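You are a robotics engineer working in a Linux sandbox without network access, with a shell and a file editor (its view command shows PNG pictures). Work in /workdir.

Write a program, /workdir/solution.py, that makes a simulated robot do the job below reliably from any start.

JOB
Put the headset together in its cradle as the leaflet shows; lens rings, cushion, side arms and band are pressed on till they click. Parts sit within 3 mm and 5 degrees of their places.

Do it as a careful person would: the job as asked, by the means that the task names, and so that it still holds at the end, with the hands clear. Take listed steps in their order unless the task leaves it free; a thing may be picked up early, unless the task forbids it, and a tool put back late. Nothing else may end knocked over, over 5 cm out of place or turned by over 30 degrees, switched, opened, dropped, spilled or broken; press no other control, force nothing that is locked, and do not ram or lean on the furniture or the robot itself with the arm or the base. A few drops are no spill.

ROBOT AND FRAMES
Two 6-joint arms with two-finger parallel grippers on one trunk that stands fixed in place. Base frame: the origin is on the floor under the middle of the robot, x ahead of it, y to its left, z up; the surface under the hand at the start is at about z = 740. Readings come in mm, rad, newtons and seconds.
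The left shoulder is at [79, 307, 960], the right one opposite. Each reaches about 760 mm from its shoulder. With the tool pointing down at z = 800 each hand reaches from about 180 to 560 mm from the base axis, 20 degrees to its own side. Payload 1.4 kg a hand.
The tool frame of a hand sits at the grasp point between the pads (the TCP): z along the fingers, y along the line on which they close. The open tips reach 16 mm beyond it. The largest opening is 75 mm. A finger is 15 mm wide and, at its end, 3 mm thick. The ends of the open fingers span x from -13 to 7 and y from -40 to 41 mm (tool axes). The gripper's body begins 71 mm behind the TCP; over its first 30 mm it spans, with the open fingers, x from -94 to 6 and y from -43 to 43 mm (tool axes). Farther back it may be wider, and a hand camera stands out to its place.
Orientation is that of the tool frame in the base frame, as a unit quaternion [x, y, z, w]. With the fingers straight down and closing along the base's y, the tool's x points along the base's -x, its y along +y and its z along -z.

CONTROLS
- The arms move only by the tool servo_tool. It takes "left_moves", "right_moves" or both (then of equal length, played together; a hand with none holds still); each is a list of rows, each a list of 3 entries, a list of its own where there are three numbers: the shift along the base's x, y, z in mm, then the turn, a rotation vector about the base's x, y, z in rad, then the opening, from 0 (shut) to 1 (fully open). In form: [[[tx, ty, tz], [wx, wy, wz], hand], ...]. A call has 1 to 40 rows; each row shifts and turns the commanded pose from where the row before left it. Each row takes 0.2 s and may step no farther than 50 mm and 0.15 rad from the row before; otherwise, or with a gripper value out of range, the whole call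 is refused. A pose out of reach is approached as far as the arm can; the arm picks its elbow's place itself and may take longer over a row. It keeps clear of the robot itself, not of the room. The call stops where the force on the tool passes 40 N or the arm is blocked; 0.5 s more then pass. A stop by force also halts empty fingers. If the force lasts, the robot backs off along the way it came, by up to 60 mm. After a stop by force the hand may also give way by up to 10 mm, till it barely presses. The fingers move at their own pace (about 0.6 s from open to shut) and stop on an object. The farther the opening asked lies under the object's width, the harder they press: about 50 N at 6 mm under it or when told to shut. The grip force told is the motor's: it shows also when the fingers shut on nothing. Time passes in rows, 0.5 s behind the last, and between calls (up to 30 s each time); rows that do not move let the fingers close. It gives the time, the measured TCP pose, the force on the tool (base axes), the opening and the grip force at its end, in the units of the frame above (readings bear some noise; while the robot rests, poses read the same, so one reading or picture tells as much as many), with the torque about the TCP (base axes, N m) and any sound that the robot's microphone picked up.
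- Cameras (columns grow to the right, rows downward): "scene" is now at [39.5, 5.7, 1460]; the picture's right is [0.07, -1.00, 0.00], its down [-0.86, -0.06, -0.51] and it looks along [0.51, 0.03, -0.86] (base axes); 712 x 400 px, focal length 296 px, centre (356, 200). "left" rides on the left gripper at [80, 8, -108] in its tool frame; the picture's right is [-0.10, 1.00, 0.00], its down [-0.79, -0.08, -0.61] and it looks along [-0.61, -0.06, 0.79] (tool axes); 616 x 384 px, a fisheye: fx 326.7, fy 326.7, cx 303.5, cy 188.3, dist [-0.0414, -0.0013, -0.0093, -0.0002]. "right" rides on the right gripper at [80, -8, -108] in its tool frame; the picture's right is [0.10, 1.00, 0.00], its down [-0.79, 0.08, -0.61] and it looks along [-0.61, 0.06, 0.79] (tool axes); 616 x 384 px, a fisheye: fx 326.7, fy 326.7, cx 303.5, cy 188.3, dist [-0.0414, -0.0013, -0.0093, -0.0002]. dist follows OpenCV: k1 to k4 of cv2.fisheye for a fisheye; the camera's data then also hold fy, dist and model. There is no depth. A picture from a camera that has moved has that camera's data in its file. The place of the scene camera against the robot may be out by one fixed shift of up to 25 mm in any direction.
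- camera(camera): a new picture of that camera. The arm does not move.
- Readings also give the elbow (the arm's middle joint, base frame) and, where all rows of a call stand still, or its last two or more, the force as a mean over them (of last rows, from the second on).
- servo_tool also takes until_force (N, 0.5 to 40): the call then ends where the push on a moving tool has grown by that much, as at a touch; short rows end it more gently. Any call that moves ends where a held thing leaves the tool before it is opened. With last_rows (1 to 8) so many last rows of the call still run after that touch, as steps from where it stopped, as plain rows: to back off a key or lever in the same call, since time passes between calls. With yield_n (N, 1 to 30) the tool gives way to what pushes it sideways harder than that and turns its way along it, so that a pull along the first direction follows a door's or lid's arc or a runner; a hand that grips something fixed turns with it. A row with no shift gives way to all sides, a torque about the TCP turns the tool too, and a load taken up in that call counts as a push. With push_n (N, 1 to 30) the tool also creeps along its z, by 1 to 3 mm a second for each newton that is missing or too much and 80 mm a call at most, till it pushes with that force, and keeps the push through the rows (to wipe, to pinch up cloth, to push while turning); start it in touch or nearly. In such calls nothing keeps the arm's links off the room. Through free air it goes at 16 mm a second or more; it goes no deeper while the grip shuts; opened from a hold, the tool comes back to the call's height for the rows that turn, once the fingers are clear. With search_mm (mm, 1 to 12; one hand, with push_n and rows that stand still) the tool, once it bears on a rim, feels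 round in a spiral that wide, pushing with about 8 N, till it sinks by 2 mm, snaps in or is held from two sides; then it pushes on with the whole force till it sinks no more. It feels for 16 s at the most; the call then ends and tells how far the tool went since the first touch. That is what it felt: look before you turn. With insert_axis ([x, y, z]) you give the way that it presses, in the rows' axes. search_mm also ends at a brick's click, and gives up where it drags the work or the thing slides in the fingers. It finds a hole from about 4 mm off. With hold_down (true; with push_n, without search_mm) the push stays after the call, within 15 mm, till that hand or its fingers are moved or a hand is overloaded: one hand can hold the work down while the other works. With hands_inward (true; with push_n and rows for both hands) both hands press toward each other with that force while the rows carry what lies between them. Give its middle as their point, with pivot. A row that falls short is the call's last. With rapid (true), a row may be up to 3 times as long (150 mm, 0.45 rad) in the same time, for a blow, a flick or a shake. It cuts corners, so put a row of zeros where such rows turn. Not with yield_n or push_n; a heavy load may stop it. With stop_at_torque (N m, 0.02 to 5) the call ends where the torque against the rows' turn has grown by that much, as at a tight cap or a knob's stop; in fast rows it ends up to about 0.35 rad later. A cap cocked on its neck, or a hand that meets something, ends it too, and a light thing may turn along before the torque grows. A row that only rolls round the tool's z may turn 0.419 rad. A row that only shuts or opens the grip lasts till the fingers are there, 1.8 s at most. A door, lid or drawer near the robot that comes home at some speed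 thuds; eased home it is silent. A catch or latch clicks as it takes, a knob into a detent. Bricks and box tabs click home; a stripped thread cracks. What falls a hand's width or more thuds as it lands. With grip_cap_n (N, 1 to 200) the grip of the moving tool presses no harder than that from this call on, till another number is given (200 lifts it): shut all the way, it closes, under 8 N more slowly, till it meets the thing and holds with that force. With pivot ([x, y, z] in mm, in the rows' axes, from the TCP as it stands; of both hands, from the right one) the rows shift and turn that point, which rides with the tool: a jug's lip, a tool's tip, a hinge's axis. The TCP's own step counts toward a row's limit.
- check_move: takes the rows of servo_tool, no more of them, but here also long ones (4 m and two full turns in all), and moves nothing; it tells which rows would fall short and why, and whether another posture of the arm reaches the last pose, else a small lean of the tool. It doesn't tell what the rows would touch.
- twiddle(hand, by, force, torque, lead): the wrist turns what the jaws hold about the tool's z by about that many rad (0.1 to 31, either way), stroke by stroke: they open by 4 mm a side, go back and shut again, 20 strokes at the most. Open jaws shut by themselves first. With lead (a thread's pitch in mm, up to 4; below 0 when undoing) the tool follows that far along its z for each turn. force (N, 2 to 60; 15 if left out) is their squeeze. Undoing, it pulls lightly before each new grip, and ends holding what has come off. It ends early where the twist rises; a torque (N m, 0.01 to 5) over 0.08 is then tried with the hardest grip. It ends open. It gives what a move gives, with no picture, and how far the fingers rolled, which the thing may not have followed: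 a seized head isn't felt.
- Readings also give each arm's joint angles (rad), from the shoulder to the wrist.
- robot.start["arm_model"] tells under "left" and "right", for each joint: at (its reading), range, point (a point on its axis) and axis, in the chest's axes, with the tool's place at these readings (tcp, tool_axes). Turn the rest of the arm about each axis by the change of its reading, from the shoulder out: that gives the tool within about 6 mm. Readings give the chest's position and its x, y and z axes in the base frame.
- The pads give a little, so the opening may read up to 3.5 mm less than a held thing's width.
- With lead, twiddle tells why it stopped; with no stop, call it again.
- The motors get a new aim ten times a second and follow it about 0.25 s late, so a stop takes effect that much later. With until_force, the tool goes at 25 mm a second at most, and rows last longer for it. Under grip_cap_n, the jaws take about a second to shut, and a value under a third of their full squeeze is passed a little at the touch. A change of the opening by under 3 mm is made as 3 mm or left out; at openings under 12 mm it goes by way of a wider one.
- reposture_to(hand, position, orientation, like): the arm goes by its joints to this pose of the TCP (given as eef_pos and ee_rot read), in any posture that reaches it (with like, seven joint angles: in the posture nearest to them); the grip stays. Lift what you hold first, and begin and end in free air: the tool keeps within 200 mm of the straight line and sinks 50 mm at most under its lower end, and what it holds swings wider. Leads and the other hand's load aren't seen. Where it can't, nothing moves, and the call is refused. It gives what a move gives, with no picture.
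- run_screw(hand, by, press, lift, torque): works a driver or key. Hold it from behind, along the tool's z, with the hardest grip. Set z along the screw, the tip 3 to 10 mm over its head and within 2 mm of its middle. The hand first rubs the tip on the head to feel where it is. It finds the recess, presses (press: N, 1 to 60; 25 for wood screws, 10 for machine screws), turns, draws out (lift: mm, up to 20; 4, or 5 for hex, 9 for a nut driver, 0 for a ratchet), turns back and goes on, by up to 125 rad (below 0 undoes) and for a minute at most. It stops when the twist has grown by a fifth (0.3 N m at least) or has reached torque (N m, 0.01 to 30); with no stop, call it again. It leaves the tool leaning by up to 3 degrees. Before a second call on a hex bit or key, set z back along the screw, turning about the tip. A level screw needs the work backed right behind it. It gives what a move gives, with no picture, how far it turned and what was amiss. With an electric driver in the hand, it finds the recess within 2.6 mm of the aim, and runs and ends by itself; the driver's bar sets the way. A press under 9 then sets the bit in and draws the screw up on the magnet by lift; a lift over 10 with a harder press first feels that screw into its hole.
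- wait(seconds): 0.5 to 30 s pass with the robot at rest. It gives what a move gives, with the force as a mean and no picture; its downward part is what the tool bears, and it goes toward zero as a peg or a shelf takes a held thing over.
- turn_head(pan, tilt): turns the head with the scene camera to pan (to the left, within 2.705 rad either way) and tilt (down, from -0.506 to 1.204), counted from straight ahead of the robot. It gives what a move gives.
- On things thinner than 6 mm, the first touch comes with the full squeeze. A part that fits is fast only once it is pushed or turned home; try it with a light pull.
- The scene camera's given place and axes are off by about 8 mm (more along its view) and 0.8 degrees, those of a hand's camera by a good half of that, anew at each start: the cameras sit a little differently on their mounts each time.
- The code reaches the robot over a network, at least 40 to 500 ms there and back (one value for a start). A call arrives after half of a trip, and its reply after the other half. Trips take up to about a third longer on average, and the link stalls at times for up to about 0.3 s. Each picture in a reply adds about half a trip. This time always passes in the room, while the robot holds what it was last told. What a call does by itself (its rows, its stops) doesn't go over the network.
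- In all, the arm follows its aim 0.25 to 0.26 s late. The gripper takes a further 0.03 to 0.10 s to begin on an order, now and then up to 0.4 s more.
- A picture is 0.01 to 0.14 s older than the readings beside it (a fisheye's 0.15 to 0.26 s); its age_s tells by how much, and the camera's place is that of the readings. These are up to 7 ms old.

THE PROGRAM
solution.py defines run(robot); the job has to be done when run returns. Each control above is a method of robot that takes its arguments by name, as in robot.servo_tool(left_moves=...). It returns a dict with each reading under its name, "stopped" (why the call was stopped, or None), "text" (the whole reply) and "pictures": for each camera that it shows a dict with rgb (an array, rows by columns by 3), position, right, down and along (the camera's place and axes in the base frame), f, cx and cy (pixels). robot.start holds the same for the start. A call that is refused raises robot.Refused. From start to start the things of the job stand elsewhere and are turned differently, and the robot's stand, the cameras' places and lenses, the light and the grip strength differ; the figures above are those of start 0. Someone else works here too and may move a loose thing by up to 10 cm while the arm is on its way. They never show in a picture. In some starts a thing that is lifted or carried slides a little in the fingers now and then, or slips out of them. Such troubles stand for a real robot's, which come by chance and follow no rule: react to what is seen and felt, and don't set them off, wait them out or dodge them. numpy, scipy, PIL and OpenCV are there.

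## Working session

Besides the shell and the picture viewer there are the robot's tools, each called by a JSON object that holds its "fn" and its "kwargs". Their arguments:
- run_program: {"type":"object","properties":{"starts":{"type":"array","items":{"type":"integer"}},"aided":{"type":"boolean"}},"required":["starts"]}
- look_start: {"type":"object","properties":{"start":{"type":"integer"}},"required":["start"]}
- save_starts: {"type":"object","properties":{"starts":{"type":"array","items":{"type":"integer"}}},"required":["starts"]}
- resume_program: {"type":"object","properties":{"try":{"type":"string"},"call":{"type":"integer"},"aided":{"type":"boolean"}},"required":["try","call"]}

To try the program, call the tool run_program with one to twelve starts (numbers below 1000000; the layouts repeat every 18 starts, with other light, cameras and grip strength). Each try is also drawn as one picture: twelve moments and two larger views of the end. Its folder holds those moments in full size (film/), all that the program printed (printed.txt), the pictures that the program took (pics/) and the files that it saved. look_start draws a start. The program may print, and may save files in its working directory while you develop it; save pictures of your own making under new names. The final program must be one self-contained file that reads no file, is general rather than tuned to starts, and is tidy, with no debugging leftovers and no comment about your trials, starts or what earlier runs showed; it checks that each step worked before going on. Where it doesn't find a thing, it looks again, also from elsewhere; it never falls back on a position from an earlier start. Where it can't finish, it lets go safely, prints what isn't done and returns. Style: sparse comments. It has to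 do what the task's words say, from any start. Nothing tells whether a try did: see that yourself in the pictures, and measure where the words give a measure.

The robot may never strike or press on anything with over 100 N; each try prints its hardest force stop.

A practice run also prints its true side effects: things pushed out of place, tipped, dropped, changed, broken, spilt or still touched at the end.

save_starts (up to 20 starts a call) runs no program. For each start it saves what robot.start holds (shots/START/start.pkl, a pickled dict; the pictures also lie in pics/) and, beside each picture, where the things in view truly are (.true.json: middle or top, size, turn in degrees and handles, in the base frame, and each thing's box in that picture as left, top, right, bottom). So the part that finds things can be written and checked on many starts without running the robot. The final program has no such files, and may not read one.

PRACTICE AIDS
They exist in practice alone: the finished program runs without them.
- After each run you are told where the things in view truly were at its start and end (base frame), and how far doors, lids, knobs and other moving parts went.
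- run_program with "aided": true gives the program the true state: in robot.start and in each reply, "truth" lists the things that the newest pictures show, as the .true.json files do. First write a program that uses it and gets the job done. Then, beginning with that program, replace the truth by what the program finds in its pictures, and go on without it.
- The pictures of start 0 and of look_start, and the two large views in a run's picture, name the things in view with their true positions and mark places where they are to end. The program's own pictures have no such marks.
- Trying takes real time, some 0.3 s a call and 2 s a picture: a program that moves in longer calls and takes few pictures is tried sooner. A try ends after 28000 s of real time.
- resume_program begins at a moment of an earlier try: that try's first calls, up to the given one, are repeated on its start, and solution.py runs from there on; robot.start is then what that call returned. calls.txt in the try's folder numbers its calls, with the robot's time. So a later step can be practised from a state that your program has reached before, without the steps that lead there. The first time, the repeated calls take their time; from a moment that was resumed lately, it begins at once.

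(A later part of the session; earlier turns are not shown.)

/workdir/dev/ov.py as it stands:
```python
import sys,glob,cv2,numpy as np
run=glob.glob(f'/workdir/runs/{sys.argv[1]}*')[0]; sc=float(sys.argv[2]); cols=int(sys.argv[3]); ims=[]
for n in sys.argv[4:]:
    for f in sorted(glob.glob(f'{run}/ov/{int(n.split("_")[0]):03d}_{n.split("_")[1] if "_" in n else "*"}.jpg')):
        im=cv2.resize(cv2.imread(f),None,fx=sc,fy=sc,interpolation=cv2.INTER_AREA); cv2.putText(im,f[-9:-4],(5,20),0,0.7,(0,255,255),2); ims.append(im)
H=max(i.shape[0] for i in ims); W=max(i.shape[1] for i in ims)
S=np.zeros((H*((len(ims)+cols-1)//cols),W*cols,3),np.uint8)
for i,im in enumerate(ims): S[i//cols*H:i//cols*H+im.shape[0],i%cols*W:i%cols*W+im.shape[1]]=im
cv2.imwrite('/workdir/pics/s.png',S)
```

```bash
cd /workdir && cat src/b_shapes.py; cat nv; cat dev/runner.py
```

```text
from a_base import *
#CUT

# ---------------------------------------------------------------- shapes

# Each paint: its typical colour and the broad tone it belongs to.
TONES = ['table', 'white', 'dark', 'wood', 'orange', 'blue', 'other']
PAINTS = dict(table=((100, 160, 160), 'table'), white=((205, 208, 220), 'white'), face=((55, 55, 62), 'dark'),
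              barrel=((80, 84, 98), 'dark'), lens=((35, 60, 105), 'other'), wood=((185, 155, 110), 'wood'),
              black=((28, 28, 33), 'dark'), orange=((205, 115, 45), 'orange'), blue=((30, 100, 175), 'blue'),
              foam=((85, 88, 100), 'dark'), grey=((110, 115, 125), 'other'), steel=((90, 95, 100), 'other'),
              paper=((210, 210, 212), 'white'))
PAINT_RGB = np.array([rgb for rgb, _ in PAINTS.values()], float)
PAINT_TONE = np.array([TONES.index(tone) for _, tone in PAINTS.values()])


def loft(loops, paint, tube=False):
    """A solid through counter-clockwise loops. Several paints go to the bands in turn, then to the two caps."""
    V = np.array(loops, float)
    m, n = V.shape[:2]
    V = V.reshape(-1, 3)
    bands = m if tube else m - 1
    paints = paint.split() if ' ' in paint else [paint] * (bands + 2)
    faces = []
    for i in range(bands):
        for j in range(n):
            a, b, c, d = i * n + j, i * n + (j + 1) % n, (i + 1) % m * n + (j + 1) % n, (i + 1) % m * n + j
            faces += [(a, b, c, paints[i]), (a, c, d, paints[i])]
    if not tube:
        V = np.vstack([V, V[:n].mean(0), V[-n:].mean(0)])
        for j in range(n):
            faces += [(m * n, (j + 1) % n, j, paints[-2]),
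                      (m * n + 1, (m - 1) * n + j, (m - 1) * n + (j + 1) % n, paints[-1])]
    return V, np.array([f[:3] for f in faces]), np.array([list(PAINTS).index(f[3]) for f in faces])


def level(loop, z, middle=(0, 0)):
    return np.c_[loop + middle, np.full(len(loop), z)]


def oblong(a, b, r=0., n=3):
    corners = np.array([(1, -1), (1, 1), (-1, 1), (-1, -1)])
    if not r:
        return corners * [a, b]
    t = (np.arange(-1, 3)[:, None] + np.linspace(0, 1, n)) * np.pi / 2
    return (corners[:, None] * [a - r, b - r] + r * np.stack([np.cos(t), np.sin(t)], -1)).reshape(-1, 2)


def grow(loop, d):
    e = unit(np.roll(loop, -1, 0) - loop)
    n = np.c_[e[:, 1], -e[:, 0]]
    m = np.roll(n, 1, 0)
    return loop + d * (n + m) / (1 + (n * m).sum(1))[:, None]


def brick(a, b, z0, z1, paint, middle=(0, 0)):
    return loft([level(oblong(a, b), z, middle) for z in (z0, z1)], paint)


def lathe(profile, paint, middle=(0, 0), tube=False, n=32):
    t = np.arange(n) * 2 * np.pi / n
    return loft([level(r * np.c_[np.cos(t), np.sin(t)], z, middle) for r, z in profile], paint, tube)


def pillow(a, b, z0, z1, r, paint):
    t = np.radians([-90, -60, -30, 0, 0, 30, 60, 90])
    heights = np.repeat([z0 + r, z1 - r], 4) + r * np.sin(t)
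    return loft([level(oblong(a - r + c, b - r + c, c + 0.01, 4), z) for c, z in zip(r * np.cos(t), heights)], paint)


def goggle(a, b, r, mouth, apex, depth):
    return np.vstack([oblong(a, b, r, 7), [(-mouth, -b), (-apex, -depth), (apex, -depth), (mouth, -b)]])


RIM = goggle(81, 45, 27.9, 23, 4.75, 22.1)
FACE, LENS, PIN, SOCKET, PLUG, TONGUE = 54.0, (32.0, 10.0), 66.0, 94.1, 24.6, 94.8


def rim(profile, paint):
    return loft([level(grow(RIM, d), z) for d, z in profile], paint, True)


def eyelets(h, paint):
    return [lathe([(8, 0), (8, h), (2.9, h), (2.9, 0)], f'{paint} {paint} black {paint}', (x, 0), True, 16)
            for x in (-PIN, PIN)]


def visor_solids():
    face = goggle(80, 43.9, 26.9, 23.5, 5.5, 20.9)
    solids = [loft([level(grow(face, 2.53), 16.5), level(grow(face, 2.53), FACE), level(face, FACE + 0.05)],
                   'white white white face')]
    for s in (-1, 1):
        outer, hole, at = oblong(8, 14.05), oblong(4, 10), (s * SOCKET, 0)
        solids += [lathe([(19.5, FACE), (19.5, 61.6), (17.9, 63.2), (16, 63.2)], 'face barrel barrel face lens',
                         (s * LENS[0], LENS[1])),
                   lathe([(2.4, FACE), (2.4, 72), (1, 75)], 'steel', (s * PIN, 0), n=8),
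                   loft([level(outer, 22.1, at), level(outer, 54.3, at), level(hole, 54.3, at), level(hole, 25, at)],
                        'white white steel white steel'),
                   brick(3, 11, 22.1, 51, 'white', (s * 84, 0))]
    return solids


def side_arm_solids():
    body, tongue = oblong(4.4, 12.07, 2.7), oblong(2.36, 7.07)
    end = grow(body, -1.2)
    return [brick(3.5, 9, 0, PLUG, 'black'),
            loft([level(end, PLUG), level(body, PLUG + 1.5), level(body, TONGUE - 1.5), level(end, TONGUE)], 'white'),
            loft([level(tongue, TONGUE), level(tongue, 121), level(grow(tongue, -0.7), 123)], 'grey')]


def band_solids():
    t = np.linspace(0, np.pi, 25)
    arch = np.c_[94.4 * np.sign(np.cos(t)) * np.abs(np.cos(t)) ** 1.036, 32.4 + 56.3 * np.abs(np.sin(t)) ** 1.036]
    arch = np.vstack([[94.4, 27], arch, [-94.4, 27]])
    along = unit(np.gradient(arch, axis=0))
    strap = [[(x + a * dz, b, z - a * dx) for a, b in oblong(2.1, 11.2)] for (x, z), (dx, dz) in zip(arch, along)]
    return [loft(strap, 'white'), pillow(36.3, 21.3, 82.65, 108.5, 7.1, 'white'),
            pillow(39.6, 23.45, 69.3, 81.9, 4.35, 'foam')] + \
        [brick(6.6, 11.06, 0, 30, 'white', (x, 0)) for x in (-94.4, 94.4)]


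def moved(solid, T):
    V, F, paints = solid
    return apply(T, V), F if np.linalg.det(T) > 0 else F[:, ::-1], paints


# Sections of a finger: z, back edge, inner face, outer face.
FINGER = np.array([(-62.5, -87, 14.4, 24.1), (-49.2, -64.6, 3.8, 23.5), (-11.3, -27.8, 0.65, 7.6), (15.3, -5.6, 0, 2.8)])
MIRROR = np.diag([1., -1, 1, 1])


def hand_solids(width, sign):
    finger = loft([[(6.6, inner, z), (6.6, outer, z), (back, inner + 2.5, z), (back, inner, z)]
                   for z, back, inner, outer in FINGER], 'face')
    finger = moved(finger, shift(0, width / 2, 0))
    return [finger, moved(finger, MIRROR), brick(9, 30, -72, -63, 'face', (-1.4, sign * (width / 2 - 5))),
            brick(45, 45, -150, -66, 'face', (-48, 0))]


class Mesh:
    """Triangles, with points spaced along all edges that can show in a picture."""

    def __init__(self, solids, step=2.5):
        offsets = np.cumsum([0] + [len(V) for V, _, _ in solids])
        self.V = np.vstack([V for V, _, _ in solids])
        self.F = np.vstack([F + k for (_, F, _), k in zip(solids, offsets)])
        self.paint = np.concatenate([paints for _, _, paints in solids])
        self.first = np.cumsum([0] + [len(F) for _, F, _ in solids])
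        corners = self.V[self.F]
        self.N = unit(np.cross(corners[:, 1] - corners[:, 0], corners[:, 2] - corners[:, 0]))
        side = {(a, b): i for i, f in enumerate(self.F.tolist()) for a, b in zip(f, f[1:] + f[:1])}
        a, b, i, j = np.array([(a, b, i, side[b, a]) for (a, b), i in side.items() if a < b]).T
        bend, seam = (self.N[i] * self.N[j]).sum(1), self.paint[i] != self.paint[j]
        count = np.maximum(1, np.rint(norm(self.V[a] - self.V[b]) / step)).astype(int) * ((bend < 0.9995) | seam)
        t = np.concatenate([(np.arange(n) + 0.5) / n for n in count if n])[:, None]
        a, b, self.left, self.right, self.sharp = (np.repeat(x, count) for x in (a, b, i, j, (bend < 0.5) | seam))
        self.P, self.D = self.V[a] * (1 - t) + self.V[b] * t, unit(self.V[b] - self.V[a])
        self.middle = (self.V.min(0) + self.V.max(0)) / 2


def box(a, b, z0, z1, r=0., middle=(0, 0), T=np.eye(4)):
    return T @ shift(*middle, (z0 + z1) / 2), (a, b, (z1 - z0) / 2, r)


class Kind:
    """A sort of thing: its look, the boxes that hold it, its chief tone and in how many turns it looks the same."""

    def __init__(self, name, solids, boxes, tone, turns, step=2.5):
        self.name, self.solids, self.boxes, self.tone, self.turns = name, solids, boxes, tone, turns
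        self.mesh = Mesh(solids, step)
        self.alike = turn('z', np.arange(turns) * 2 * np.pi / turns)


LEAN = shift(0, -96.5, 0) @ turn('x', -0.49)
VISOR = Kind('visor', visor_solids(),
             [box(83, 47, 0, FACE, 29), box(102, 14, 0, FACE)] + [box(2.5, 2.5, FACE, 75, 2.5, (x, 0)) for x in (-PIN, PIN)],
             'white', 1)
CRADLE = Kind('cradle', [brick(114.9, 69.8, 0.3, 11.7, 'wood')] +
              [brick(10.4, 5.7, 11.7, 31, 'face', (x, y)) for x in (-40, 40) for y in (-53.7, 53.7)],
              [box(115, 70, 0, 12), box(51, 60, 0, 31)], 'wood', 1)
FULL_CRADLE = Kind('cradle', CRADLE.solids + VISOR.solids, [], 'wood', 1)
RING = Kind('lens ring', [lathe([(23.4, 0), (23.4, 14.2), (20, 14.2), (20, 0)], 'blue blue lens blue', tube=True, n=40)],
            [box(23.5, 23.5, 0, 15, 23.5)], 'blue', 24)
SPACER = Kind('spacer', [rim([(0, 0), (0, 11.8), (-7.1, 11.8), (-7.1, 0)], 'orange')] + eyelets(11.2, 'orange'),
              [box(81, 45, 0, 12, 28)], 'orange', 1)
CUSHION = Kind('cushion', [rim([(0.1, 0), (0.1, 7.7), (-7.3, 7.7), (-7.3, 0)], 'black'),
                           rim([(0.1, 7.7), (0.6, 10), (0.6, 23.7), (-3.95, 27.8), (-4.15, 27.8), (-8.7, 23.7),
                                (-8.7, 10), (-7.3, 7.7)], 'foam')] + eyelets(7.3, 'black'),
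               [box(82, 46, 0, 28, 28)], 'dark', 1)
SIDE_ARM = Kind('side arm', side_arm_solids(), [box(4.5, 12, 0, 123)], 'white', 2)
BAND = Kind('band', band_solids(),
            [box(40, 24, 69, 109), box(68, 11, 68, 88)] + [box(17, 11, 0, 73, 0, (x, 0)) for x in (-84, 84)], 'white', 2)
BLOCK = Kind('slotted block', [brick(45, 30, 0, 24, 'wood')], [box(45, 30, 0, 24)], 'wood', 2)
SLOTS = [shift(x, 0, 6) for x in (-22.5, 22.5)]
FULL_BLOCK = Kind('slotted block', BLOCK.solids + [moved(s, T) for T in SLOTS for s in SIDE_ARM.solids], [], 'wood', 2)
REST = Kind('band rest', [brick(108, 30, 0, 8, 'wood')], [box(108, 30, 0, 22)], 'wood', 2, 5)
LEAFLET = Kind('leaflet', [moved(brick(210, 1, 0, 300, 'paper'), LEAN)],
               [box(215, 20, -10, 305, 0, (0, 15), LEAN), box(215, 80, 0, 20, 0, (0, 15))], 'white', 1, 8)


class Body:
    """Something with a pose, which may ride on another body."""

    def __init__(self, kind, local, parent=None):
        self.kind, self.mesh, self.local, self.parent = kind, kind and kind.mesh, local, parent

    @property
    def pose(self):
        return self.local if self.parent is None else self.parent.pose @ self.local

    @pose.setter
    def pose(self, T):
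        self.local = T if self.parent is None else inv(self.parent.pose) @ T

    @property
    def middle(self):
        return apply(self.pose, self.mesh.middle)

    def ride(self, parent):
        T = self.pose
        self.parent = parent
        self.pose = T

    def chain(self):
        return [self] + (self.parent.chain() if self.parent else [])
#!/bin/bash
W=${W:-150} /workdir/nt $1 ${2:-0} "${3:-settle|find|study|lifted|at grasp|checkpoint}" | sed -e 's/(\([01]\.[0-9][0-9]\)[0-9]*,/(\1/' -e 's/\. / /g' -e 's/\.\]/]/g' -e 's/\.00//g'
import os,sys,pickle,time,traceback,io,shutil
os.environ.setdefault('OMP_NUM_THREADS','1')
import numpy as np,cv2
import sol
from sol import *
np.set_printoptions(precision=1,suppress=True,linewidth=220,legacy='1.25')
class Rec:
    def __init__(s,robot,n0=0): s.robot=robot; s.start=robot.start; s.Refused=robot.Refused; s.log=[]; s.n=n0; s.truth=None; s.f=open('calls.pkl','wb'); pickle.dump(robot.start,s.f)
    def __getattr__(s,name):
        def call(**kw):
            s.n+=1
            r=getattr(s.robot,name)(**kw); pickle.dump((name,kw,{k:v for k,v in r.items() if k!='pictures'}),s.f); s.f.flush()
            if r.get('truth'): s.truth=r['truth']
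            return r
        return call
KINDS={k:v for k,v in vars(sol).items() if isinstance(v,Kind)}
_init=Picture.__init__
def _pinit(s,data,eye): _init(s,data,eye); s.data=data
Picture.__init__=_pinit
Picture.__getstate__=lambda s:(s.data,s.eye)
Picture.__setstate__=lambda s,st:_pinit(s,*st)
class P(pickle.Pickler):
    def persistent_id(s,o):
        if isinstance(o,Rec): return 'robot'
        if isinstance(o,(Kind,Mesh)):
            for k,v in KINDS.items():
                if o is v: return k
                if o is v.mesh: return k+'.mesh'
def load(path,robot=None):
    class U(pickle.Unpickler):
        def persistent_load(s,i): return robot if i=='robot' else KINDS[i[:-5]].mesh if i.endswith('.mesh') else KINDS[i]
    return U(open(path,'rb')).load()
STATE=dict(rec=None,log=None,t0=time.time(),quiet=True,n=0)
def now(): return STATE['rec'].n if STATE['rec'] else STATE['n']
def note(*a):
    line=f"[{now()}] "+' '.join(f'{x:.2f}' if isinstance(x,float) else str(x) for x in a)
    print(line,file=STATE['log'],flush=True)
def overlay(p,outlines,s=2):
    im=cv2.resize((255*(np.clip(p.image,0,255)/255.)**0.8).astype(np.uint8),None,fx=s,fy=s,interpolation=cv2.INTER_CUBIC)
    for o in outlines:
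        if o.picture is p and len(o.points):
            uv=p.project(apply(o.body.pose,o.points)); off,w=o.measure(uv,2)
            for u,ok in zip(uv,(np.abs(off)<1)&(w>0.25)): cv2.circle(im,tuple(((u+.5)*s-.5).round().astype(int)),1,(0,255,0) if ok else (255,0,0),-1)
    return im if p.k is None else im[::-1,::-1]
def seen(self,pictures,outlines):
    os.makedirs('ov',exist_ok=True)
    for i,p in enumerate(pictures): cv2.imwrite(f"ov/{now():03d}_{i}.jpg",np.ascontiguousarray(overlay(p,outlines)[...,::-1]),[1,85])
def checkpoint(self,tag):
    os.makedirs('ck',exist_ok=True); P(open(f"ck/{now():03d}.pkl",'wb')).dump(self); note('== checkpoint',tag,f"{time.time()-STATE['t0']:.0f}s real, {time.process_time():.0f}s cpu")
def dumped(name):
    inner=getattr(Bench,name)
    def outer(self,*a,**k):
        if STATE['rec']:
            os.makedirs('st',exist_ok=True); P(open(f"st/{now():03d}.pkl",'wb')).dump((self,name,a,k))
        return inner(self,*a,**k)
    setattr(Bench,name,outer)
dumped('study')
sol.note=note; Bench.seen=seen; Job.checkpoint=checkpoint
def main(robot,resume=None,then=None):
    rec=STATE['rec']=Rec(robot,int(resume[-7:-4]) if resume else 0); STATE['log']=open('notes.txt','w'); shutil.copy(sol.__file__,'sol_used.py')
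    try:
        if resume: then(load(resume,rec))
        else: sol.run(rec)
    except Exception:
        note(traceback.format_exc()); print(traceback.format_exc()[-400:])
    note('end',f"{time.time()-STATE['t0']:.0f}s real, {time.process_time():.0f}s cpu")
```

```bash
cd /workdir && python3 dev/sm.py 020; W=190 ./nv 020_start8 240 'settle|find|study|lifted|checkpoint|lean' | head -120
```

```text
0: moved243 |31 leR9 s |56 leR11 <64 the fingers missed the lens ring> moved49 |66 leR2 a a a a a a a a <245 the lens ring would not go on> |257 leL11 s |284 spL3 slid17mm/23d@295 |322 cuL16~ |338 cuL3 s |367 siR23 s |401 siR22 s |430 baR90k s END463
3: |24 leL11 s |52 leL9 s |77 spL1 |112 cuL0 s |140 siL62 s |177 siR62 s |206 baR100 <206 no free way for the right arm> |208 baR26k s END241
8: |24 leR12 s |54 leL11 s |80 spL102 |114 cuL5 !b <143 the cushion did not click> |146 cuR29 !b <176 the cushion did not click> |179 cuL5 <189 the fingers missed the cushion> |192 cuR29 !b !b <224 the cushion did not click> |227 cuL2 s |257 siL26 !b !b slid7mm/3d@286 a <305 the side arm could not be made out in the hand> slid15mm/8d@314 |338 siR23 a a s |402 siL24 <428 the side arm could not be made out in the hand> <447 the side arm could not be made out in the hand> moved109 moved240 moved117 <486 the side arm was not found> moved107 moved25 <520 the side arm was not found> moved127 moved197 moved46 moved218 <556 the side arm was not found> moved311 moved305 moved423 <594 the side arm was not found> moved349 moved92 <628 the side arm was not found> moved97 <633 no way to take the side arm> moved42 <666 the side arm was not found> END667
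9: |24 leL11 s |53 leR14 s |81 spL24 |114 cuL0 a s |154 siL61 s |193 siR63 s |229 baR28 s END265
10: moved52 |24 leL11 s |52 leL11 s |80 spL2 |112 cuL21~ |130 cuL1 s |160 siR24~ a a |212 siL24 s |245 siR63 s !b !r |280 baR28 a s END344
11: |24 leL5 s |50 leL9 s |75 spL0 |107 cuL1 s |135 siL59 s |170 siR26 a s |213 baR21~ |233 baR28 s END267
12: |24 leR12 s |50 leL9 s |78 spL26 |110 cuL25 s |139 siL26 s |171 siL26 s |203 baR27 s END238
13: |24 leL13 s |57 leL12 s |83 spL142 |115 cuL72~ |135 cuL5 !b <164 the cushion did not click> |167 cuL6 !b !b <195 the cushion did not click> |198 cuR31 !b !b <233 the cushion did not click> |236 cuL6 !b !b <269 the cushion did not click> |272 cuR31 !b !b !b <303 the cushion did not click> |306 cuL3 s |333 siR25~ !b !b a !b !b slid13mm/10d@363 !b !b a !b !b |399 siL26 s |439 siR25 s !b |476 baR97 <488 the fingers missed the band> |490 baR99k a a a a a !b a a a <653 the band would not go on> |665 baR52 <678 the fingers missed the band> <678 no free way for the right arm> <678 no free way for the right arm> <678 no free way for the right arm> <678 no free way for the right arm> END678
14: |24 leL13 s |49 leL13 s |77 spL5 |111 cuL5 !b !b <140 the cushion did not click> |143 cuR31 !b !b !r <175 the cushion did not click> |178 cuL6 !b !b <210 the cushion did not click> |213 cuR31 !b !b !r <244 the cushion did not click> |247 cuL6 !b s !b |279 siR25~ !b slid13mm/10d@306 a !b !b slid14mm/10d@311 !b !b a !b !b slid15mm/10d@328 <334 the side arm has turned too far in the fingers> <335 no place to leave the side arm> !r <338 the left arm was stopped on its way> |340 siR25 slid11mm/1d@356 s moved103 <381 no way to take the side arm> <383 no way to take the side arm> <385 no way to take the side arm> <387 no way to take the side arm> <391 no way to take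 the side arm> <395 no way to take the side arm> <397 no way to take the side arm> END398
15: |24 leL4 <27 the lens ring is no longer where it was> |29 leL4 s moved94 |60 leL7 s |89 spL24 |122 cuL24 s |155 siL23 s |189 siR63 s |220 baR27 s END253
16: |24 leR12 s |52 leL9 s |79 spL1 |110 cuL1 s |139 siR27 <167 the side arm could not be made out in the hand> |197 siR23 s |229 siL23 s |263 baR26 s END292
17: |24 leL9 s |51 leR13 s |82 spL16 |113 cuL0 s |144 siL23 s |174 siR62 a a s |235 baR27 s END267
[240] watching [276.5 -1.3 127.5]
[242] seen [0.4 -0.1 23.8 0.2 -0.2 -0 ] 0.79/394 0.80/386 blur 0.47 [0.1 0.8 -0.5 -0.6 -0.1 -1 ]
[246] seen [0.4 -1 18.1 -0.1 -0.1 -0.1] 0.76/399 0.76/391 blur 0.43 [0.1 -0 -0.1 0.1 0 0.1]
[247] before [-0.3 -0.9 13.5 -0.1 0 -0 ]
[251] hunt cushion [[0.7, 397.94], [0.71, 414.03]] 75.40 76.06
[251] hunt cushion [[0.71, 398.58], [0.72, 416.44]] 76.06 75.88
[251] seen [0.5 -0 1 -0 0.2 -0 ] 0.71/398 0.72/416 blur 0.48 [0 -0 0.1 0.1 0 0.1]
[252] heard snap
[253] opened [1.3 1.1 -0.1 -0 0.2 0.2]
[257] refound slotted block [0.2 -1.1 3.6]
[257] side arm left 3.47 26 0 direct
[260] close 0.96 123.84
[267] at grasp [-1.7 0.6 -1.8 0.2 0.4 -0.2] [2.0, -1.4, -0.2]
[268] width 8.20 8.80 [-1.4 0.4 -1.2 0.2 0.4 -0.2]
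[270] lookouts 19 [3 2 4 0] [4 4.6 4.7 4.9]
[271] watching [284.8 -14.3 149.5]
[273] seen [9 -14 71.5 -6.6 1.8 -2.7] 0.74/61 0.83/93 blur 1.18 [-2 -0.8 2 1.8 -0 0.7]
[278] seen [22.8 -19.9 64.2 -4.8 -5.4 -0.6] 0.76/49 0.87/81 blur 1.29 [0 -0 0 0.7 -0.1 0.3]
[282] !! left [] stopped in row 5 (left hand): the arm was blocked; the commanded pose is now the measured one 8.20
[282] before [34.5 -22.5 69.5 -5 -8.5 0.1]
[284] !! left [] stopped in row 14 (left hand): the arm was blocked; the commanded pose is now the measured one 8.20
[286] hunt None [[0.6, 35.0]] 22.55 23.21
[286] hunt side arm [[0.71, 51.05], [0.3, 60.92]] 23.21 25.78
[286] hunt side arm [[0.55, 67.09], [0.72, 63.04]] 25.78 21.56
[286] hunt None [[0.72, 63.04]] 25.78 25.98
[286] seen [40.5 -23.9 65.7 -1 -10.6 1.1] 0.55/67 0.61/63 blur 4.86 [7.4 1.2 -6.9 -0.3 3.4 0.3]
[286] -- again
[292] hunt None [[0.62, 325.37]] 22.60 24.23
[292] hunt side arm [[0.59, 44.46], [0.34, 37.97]] 24.23 23.05
[292] hunt side arm [[0.59, 44.46], [0.34, 37.97]] 24.23 22.08
[292] hunt None [[0.34, 37.97]] 24.23 13.91
[292] seen [6.6 11.4 10.1 1.3 0.6 0.5] 0.59/44 0.39/37 blur 2.29 [-0.2 0.5 -1.8 -0.3 0 0.1]
[293] watching [285.6 -22.4 272.2]
[295] hunt None [[0.64, 317.64]] 34.74 36.09
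[295] hunt side arm [[0.58, 44.46], [0.1, 37.15]] 36.09 36.45
[295] hunt side arm [[0.6, 46.34], [0.09, 33.92]] 36.45 36.19
[295] hunt None [[0.09, 33.92]] 36.45 36.77
[295] seen [7 11.5 10.3 1.4 0 0.5] 0.61/44 0.13/29 blur 4.35 [-0.3 0.2 0.4 -0.2 -0.6 -0.1]
[296] watching [275.2 -85 268.8]
[298] hunt None [[0.66, 318.37]] 36.57 35.40
[298] hunt side arm [[0.59, 44.46], [0.12, 29.95]] 36.57 35.23
[298] hunt side arm [[0.59, 44.46], [0.12, 29.95]] 36.57 35.85
[298] hunt None [[0.12, 29.95]] 36.57 35.38
[298] seen [7.2 11.4 10.3 1.4 -0.1 0.9] 0.59/44 0.06/29 blur 4.16 [0.1 0.1 -0 -0.4 -0.1 -0.2]
[299] watching [270.1 -141.2 270.2]
[301] hunt None [[0.66, 321.22]] 40.08 40.18
[301] hunt side arm [[0.63, 44.89], [0.04, 28.85]] 40.08 40.01
[301] hunt side arm [[0.63, 44.89], [0.04, 28.85]] 40.08 39.74
[301] hunt None [[0.04, 28.85]] 40.08 39.61
[301] seen [7 11.5 10.5 1.5 -0.3 1.1] 0.63/44 0.06/28 blur 4.10 [0 0.1 0.2 -0.2 -0.3 -0 ]
[302] watching [267.7 50.6 194.9]
[304] hunt None [[0.62, 318.5]] 33.41 33.47
[304] hunt side arm [[0.67, 58.41], [0.14, 39.99]] 33.41 32.98
[304] hunt side arm [[0.67, 58.41], [0.14, 39.99]] 33.41 33.45
[304] hunt None [[0.14, 39.99]] 33.41 33.25
[304] seen [6.2 11.8 10.2 1.5 -0.2 -0.1] 0.67/58 0.17/39 blur 4.03 [0.4 -0.1 -0.5 0.9 0.1 0.5]
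[305] watching [310.9 -89.8 219.7]
[305] TROUBLE the side arm could not be made out in the hand
[308] lookouts 18 [2 1 0 5] [5.6 5.9 6.4 6.4]
[309] watching [289.5 -16.5 144.7]
[311] hunt side arm [[0.58, 47.56], [0.1, 58.39]] 31.05 29.71
[311] hunt side arm [[0.58, 47.56], [0.1, 58.39]] 31.05 28.83
[311] hunt None [[0.1, 58.39]] 31.05 30.89
[311] seen [-40.8 9.7 29.4 4.8 8.8 -2.1] 0.58/47 0.11/58 blur 4.05 [0.4 0.3 -0.4 -0.1 0.1 0.1]
[312] watching [284.7 -17.7 268.5]
[314] hunt side arm [[0.65, 45.99], [0.1, 76.23]] 41.51 41.84
[314] hunt side arm [[0.59, 47.23], [0.09, 61.1]] 41.84 50.09
[314] seen [-21 8.2 30 4.3 0.8 -0.1] 0.67/53 0.96/80 blur 1.02 [-12 -1.9 15.2 -1.5 -7.9 -1.9]
[319] hunt side arm [[0.53, 77.87], [0.95, 54.2]] 51.47 50.20
[319] hunt side arm [[0.53, 77.87], [0.95, 54.2]] 51.47 50.70
[319] seen [-18.4 2 24.5 1.6 2.8 -0.4] 0.53/77 0.95/54 blur 0.87 [-0.1 -0.5 0.2 0.8 -0.1 0.3]
[323] before [-3.8 1.4 24.6 0.2 0.8 -0.1]
[327] hunt None [[0.71, 442.06]] 45.15 45.72
[327] hunt side arm [[0.71, 44.4], [0.93, 42.29]] 45.72 46.48
[327] seen [-1.2 -0.3 7.3 -0.1 1.2 -2 ] 0.75/52 0.93/42 blur 1.32 [0.5 -0.2 -0.7 1.1 0.7 0.8]
[330] hunt None [[0.71, 426.44]] 46.82 46.22
[330] seen [0.1 -0.4 1.6 0.1 -0.2 -0.1] 0.76/41 0.91/39 blur 1.23 [-0.2 0 0.3 -0.3 -0.2 -0.3]
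[332] opened [-4.8 2.9 -7.3 0.7 1.3 -0.4]
[335] after [0.1 -0.8 2 -0.1 0.3 -0.7] 0.91 105
[338] refound slotted block [-4.8 -0.8 -0.1]
[338] side arm right 2.56 23 0 direct
[341] close 0.95 149.55
[346] at grasp [-0.3 0.1 0.4 -0 0.4 0 ] [3.8, 0.5, -1.0]
[347] width 8 8.80 [-1.1 0.1 -0.4 -0.1 0.7 0 ]
[349] lookouts 18 [0 4 5 9] [4.1 4.8 4.8 5.1]
[350] watching [286.2 76 140.1]
[352] hunt side arm [[0.59, 56.84], [0.86, 68.23]] 80.48 80.28
[352] hunt side arm [[0.59, 56.84], [0.86, 68.23]] 80.48 80.15
[352] seen [-11.9 6.3 65.5 3.9 3.7 2.6] 0.59/56 0.86/68 blur 0.98 [-1 0.8 1.7 -1 -0.3 -0.5]
[357] hunt side arm [[0.56, 50.19], [0.97, 25.88]] 75.84 75.51
[357] hunt side arm [[0.56, 50.19], [0.97, 25.88]] 75.84 75.05
[357] seen [-4.8 4.9 28 1.5 1.7 -0.1] 0.56/50 0.97/25 blur 1.10 [0 -0.1 -0.3 0.3 0.2 0.5]
[360] before [-0.6 0.5 27.1 0.2 0.2 -0 ]
[364] hunt side arm [[0.62, 53.16], [0.92, 30.11]] 74.66 74.24
[364] hunt side arm [[0.62, 53.16], [0.92, 30.11]] 74.66 74.21
[364] seen [4.9 2.1 23.7 0.3 -0.8 -0.7] 0.62/53 0.92/30 blur 1.07 [0.3 -0.5 -0.2 0.4 0.4 0.2]
[364] -- again
[369] hunt side arm [[0.6, 53.82], [0.97, 30.69]] 78.29 78.10
[369] hunt side arm [[0.6, 53.82], [0.97, 30.69]] 78.29 78.40
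[369] seen [1.2 1.1 32.7 0 -0.6 0.2] 0.60/53 0.95/30 blur 1 [-0.4 -0.1 0.4 -0.1 -0.3 -0.2]
[373] before [0.6 1.1 28.5 0.1 -0.1 0.2]
[377] hunt side arm [[0.64, 52.81], [0.97, 30.25]] 72.98 72.30
[377] hunt side arm [[0.64, 52.81], [0.97, 30.25]] 72.98 71.85
[377] seen [6.9 4.1 23.8 0.7 -1.3 -0 ] 0.64/52 0.97/30 blur 1.02 [0.3 -0.1 -0.1 0 0.4 -0.1]
[377] -- again
[382] hunt side arm [[0.58, 54.83], [0.89, 33.49]] 77.62 77.06
[382] hunt side arm [[0.58, 54.83], [0.89, 33.49]] 77.62 77.36
[382] seen [0.7 0.9 32.4 0.1 -0.3 0.2] 0.58/54 0.89/33 blur 0.96 [-0 0 0.1 -0.1 -0 -0.1]
[386] before [-0.4 -0.1 27.9 0.1 0.1 -0 ]
[390] hunt side arm [[0.63, 39.29], [0.97, 22.68]] 72.46 71.41
[390] hunt side arm [[0.63, 39.29], [0.97, 22.68]] 72.46 71.93
[390] seen [-0.3 -0 13.3 0.2 0.6 -0.3] 0.63/39 0.97/22 blur 1.04 [0.8 0.4 -0.8 -0 0.5 0.5]
[393] seen [-0.2 -0.1 3.2 -0 0.6 0.3] 0.75/36 0.87/14 blur 1.10 [-0 0 -0.1 0.1 -0.1 0.1]
[396] seen [0.7 0.1 1.3 0 0.2 0.3] 0.78/36 1/12 blur 1.09 [-0.1 0.2 -0.1 -0.2 -0.1 -0.2]
[397] heard snap
[398] opened [-0.8 0.7 -0.9 -0.1 0.6 0.3]
[402] side arm left 2.94 24 0 direct
[405] close 0.90 112.93
[409] at grasp [-0.9 -0.2 -1.2 -0.4 0.4 -0.2] [1.1, -0.7, -0.5]
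[410] width 8.20 8.80 [-0.4 -0.1 -1.4 -0.4 0.3 0 ]
```

```bash
cd /workdir && W=220 ./nv 020_start8 268 'find|lifted|checkpoint' | head -60; cat dev/calls.py; sed -n 268,290p runs/020_start8/calls.txt | cut -c1-300
```

```text
[268] width 8.20 8.80 [-1.4 0.4 -1.2 0.2 0.4 -0.2]
[270] lookouts 19 [3 2 4 0] [4 4.6 4.7 4.9]
[271] watching [284.8 -14.3 149.5]
[273] study {cradle: 0/0 0.97/39, visor: 0/0 0.45/37, spacer: 0/0 0.81/60, cushio: 0.83/136 0.81/359, side a: 0.74/61 0.84/93, lens r: 0/0 0.71/79} [-1 -1.7 0.5 -0.2 0.1 -0.4] [-0.1 0.7 0 0.2 0.1 0.1]
[273] seen [9 -14 71.5 -6.6 1.8 -2.7] 0.74/61 0.83/93 blur 1.18 [-2 -0.8 2 1.8 -0 0.7]
[274] settle [-19.5 21.4 -31.5] [-9.6 52.7 -35.8 -72.3 -19.8 0.2]
[275] settle [-21.8 19.9 -32.1] [-13.8 62.9 -20.9 -60.3 -0.5 -13.2]
[276] settle [-23.7 18.9 -31.9] [-15.9 71 -7.6 -40.8 12 -23 ]
[278] study {cradle: 0/0 0.97/39, visor: 0/0 0.44/35, spacer: 0/0 0.84/44, cushio: 0.78/108 0.82/346, side a: 0.76/49 0.86/81, lens r: 0/0 0.77/79} [-0.2 -1 1.3 -0 -0.5 0.1] [0 0.2 -0 0.1 -0.1 0.2]
[278] seen [22.8 -19.9 64.2 -4.8 -5.4 -0.6] 0.76/49 0.87/81 blur 1.29 [0 -0 0 0.7 -0.1 0.3]
[278] settle [-22.8 19.9 -35.8] [-15.9 71 -7.6 -40.8 12 -23 ]
[279] settle [-24.4 19.1 -34.4] [-15.9 81.9 -1.3 -20.8 20.6 -29.4]
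[280] settle [-26.1 19.6 -34.1] [-15.9 90 7 -0.8 25.1 -33.7]
[281] settle [-27.2 17.9 -32.7] [-14.5 95.3 17.7 19.2 26.1 -37.2]
[282] !! left [] stopped in row 5 (left hand): the arm was blocked; the commanded pose is now the measured one 8.20
[282] before [34.5 -22.5 69.5 -5 -8.5 0.1]
[284] !! left [] stopped in row 14 (left hand): the arm was blocked; the commanded pose is now the measured one 8.20
[286] hunt None [[0.6, 35.0]] 22.55 23.21
[286] hunt side arm [[0.71, 51.05], [0.3, 60.92]] 23.21 25.78
[286] hunt side arm [[0.55, 67.09], [0.72, 63.04]] 25.78 21.56
[286] hunt None [[0.72, 63.04]] 25.78 25.98
[286] study {cradle: 0/0 1/38, visor: 0/0 0.38/35, spacer: 0/0 0.80/65, cushio: 0.61/39 0.85/351, side a: 0.55/67 0.72/63, lens r: 0/0 0.66/83} [-0.3 -0.9 -2.4 1.1 -1 0.1] [0.5 0.3 -0.2 0.1 -0 0.1]
[286] seen [40.5 -23.9 65.7 -1 -10.6 1.1] 0.55/67 0.61/63 blur 4.86 [7.4 1.2 -6.9 -0.3 3.4 0.3]
[286] -- again
[288] settle [-8.2 -4.6 31.2] [-11.4 64.6 28.9 59.2 6.6 -13.1]
[289] settle [-6 -6.2 28.1] [-16.1 44.6 32.8 79.2 6.6 -10.1]
[290] settle [-2.6 -7.6 22.4] [-20 24.6 35.4 93.7 1.5 -7.9]
[292] hunt None [[0.62, 325.37]] 22.60 24.23
[292] hunt side arm [[0.59, 44.46], [0.34, 37.97]] 24.23 23.05
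[292] hunt side arm [[0.59, 44.46], [0.34, 37.97]] 24.23 22.08
[292] hunt None [[0.34, 37.97]] 24.23 13.91
[292] study {cradle: 0/0 1/44, visor: 0.29/38 0.30/37, spacer: 0.54/56 0.57/61, cushio: 0.77/219 0.77/361, side a: 0.59/44 0.34/37, lens r: 0/0 0.67/78} [3.7 3.6 0.6 0 -0.4 0.3] [0.1 -0.6 -0.1 0.1 0 -0.4]
[292] seen [6.6 11.4 10.1 1.3 0.6 0.5] 0.59/44 0.39/37 blur 2.29 [-0.2 0.5 -1.8 -0.3 0 0.1]
[293] watching [285.6 -22.4 272.2]
[295] hunt None [[0.64, 317.64]] 34.74 36.09
[295] hunt side arm [[0.58, 44.46], [0.1, 37.15]] 36.09 36.45
[295] hunt side arm [[0.6, 46.34], [0.09, 33.92]] 36.45 36.19
[295] hunt None [[0.09, 33.92]] 36.45 36.77
[295] study {cradle: 0/0 0.99/157, visor: 0.26/37 0.62/93, spacer: 0.59/57 0.80/115, cushio: 0.78/222 0.88/375, side a: 0.61/44 0.10/29, lens r: 0/0 0.87/77} [-0.7 0.4 0.1 0 -0 0.3] [0.4 -1.8 -1.7 -0.3 0.2 0 ]
[295] seen [7 11.5 10.3 1.4 0 0.5] 0.61/44 0.13/29 blur 4.35 [-0.3 0.2 0.4 -0.2 -0.6 -0.1]
[296] watching [275.2 -85 268.8]
[298] hunt None [[0.66, 318.37]] 36.57 35.40
[298] hunt side arm [[0.59, 44.46], [0.12, 29.95]] 36.57 35.23
[298] hunt side arm [[0.59, 44.46], [0.12, 29.95]] 36.57 35.85
[298] hunt None [[0.12, 29.95]] 36.57 35.38
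[298] study {cradle: 0/0 0.95/111, visor: 0.16/38 0.71/75, spacer: 0.61/56 0.87/140, cushio: 0.76/222 0.86/399, side a: 0.59/44 0.12/29, lens r: 0/0 0.94/70} [-0.1 0 0.1 -0 -0 0.1] [-0.2 -0.4 -1.2 0.2 0.1 -0.1]
[298] seen [7.2 11.4 10.3 1.4 -0.1 0.9] 0.59/44 0.06/29 blur 4.16 [0.1 0.1 -0 -0.4 -0.1 -0.2]
[299] watching [270.1 -141.2 270.2]
[301] hunt None [[0.66, 321.22]] 40.08 40.18
[301] hunt side arm [[0.63, 44.89], [0.04, 28.85]] 40.08 40.01
[301] hunt side arm [[0.63, 44.89], [0.04, 28.85]] 40.08 39.74
[301] hunt None [[0.04, 28.85]] 40.08 39.61
[301] study {cradle: 0/0 0.97/261, visor: 0.15/38 0.75/108, spacer: 0.59/57 0.83/85, cushio: 0.76/225 0.92/522, side a: 0.63/44 0.04/28, lens r: 0/0 0.77/62} [-0.3 0.1 0.3 0 -0 0.2] [1.2 1.7 -0.8 0.4 0.4 0.5]
[301] seen [7 11.5 10.5 1.5 -0.3 1.1] 0.63/44 0.06/28 blur 4.10 [0 0.1 0.2 -0.2 -0.3 -0 ]
[302] watching [267.7 50.6 194.9]
[304] hunt None [[0.62, 318.5]] 33.41 33.47
[304] hunt side arm [[0.67, 58.41], [0.14, 39.99]] 33.41 32.98
[304] hunt side arm [[0.67, 58.41], [0.14, 39.99]] 33.41 33.45
[304] hunt None [[0.14, 39.99]] 33.41 33.25
[304] study {cradle: 0/0 0.91/127, visor: 0.39/39 0.57/145, spacer: 0.10/53 0.87/75, cushio: 0.79/225 0.88/424, side a: 0.67/58 0.14/39, lens r: 0/0 0.77/83} [-0.5 0.4 -0.1 -0 0 0 ] [1.7 -0.8 0.2 -0 -0.3 -0.2]
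import sys,glob,pickle,numpy as np
np.set_printoptions(precision=1,suppress=True,linewidth=220,legacy='1.25')
def load(prefix):
    run=glob.glob(f'/workdir/runs/{prefix}*')[0]; f=open(run+'/calls.pkl','rb'); out=[pickle.load(f)]
    while True:
        try: out.append(pickle.load(f))
        except EOFError: break
    return out
if __name__=='__main__':
    C=load(sys.argv[1]); base=set(C[0].keys())
    for i,c in enumerate(C[1:],1):
        name,kw,r=c
        lines=[l for l in r['text'].split('\n') if not l.startswith(('clock','left_','right_','chest','head pan','left joints','right joints'))]
        if name!='camera' and (lines or r['stopped']): print(i,name,{k:v for k,v in kw.items() if 'moves' not in k},r['stopped'],lines,[k for k in r if k not in base and 'mean' not in k and 'allow' not in k])
268 566.8 s servo_tool
269 568.9 s servo_tool
270 575.4 s servo_tool
271 585.3 s servo_tool
272 585.5 s camera
273 585.9 s camera
274 588.8 s servo_tool
275 590.5 s servo_tool
276 592.2 s servo_tool
277 592.4 s camera
278 592.7 s camera
279 594.9 s servo_tool
280 596.6 s servo_tool
281 598.3 s servo_tool
282 600.5 s servo_tool
283 607.0 s servo_tool
284 611.0 s servo_tool
285 611.2 s camera
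286 611.5 s camera
287 616.2 s servo_tool
288 618.5 s servo_tool
289 620.2 s servo_tool
290 621.7 s servo_tool
```

```bash
cd /workdir && python3 dev/ov.py 020_start8 0.6 2 273 278 286 292
```

```text
(no output)
```

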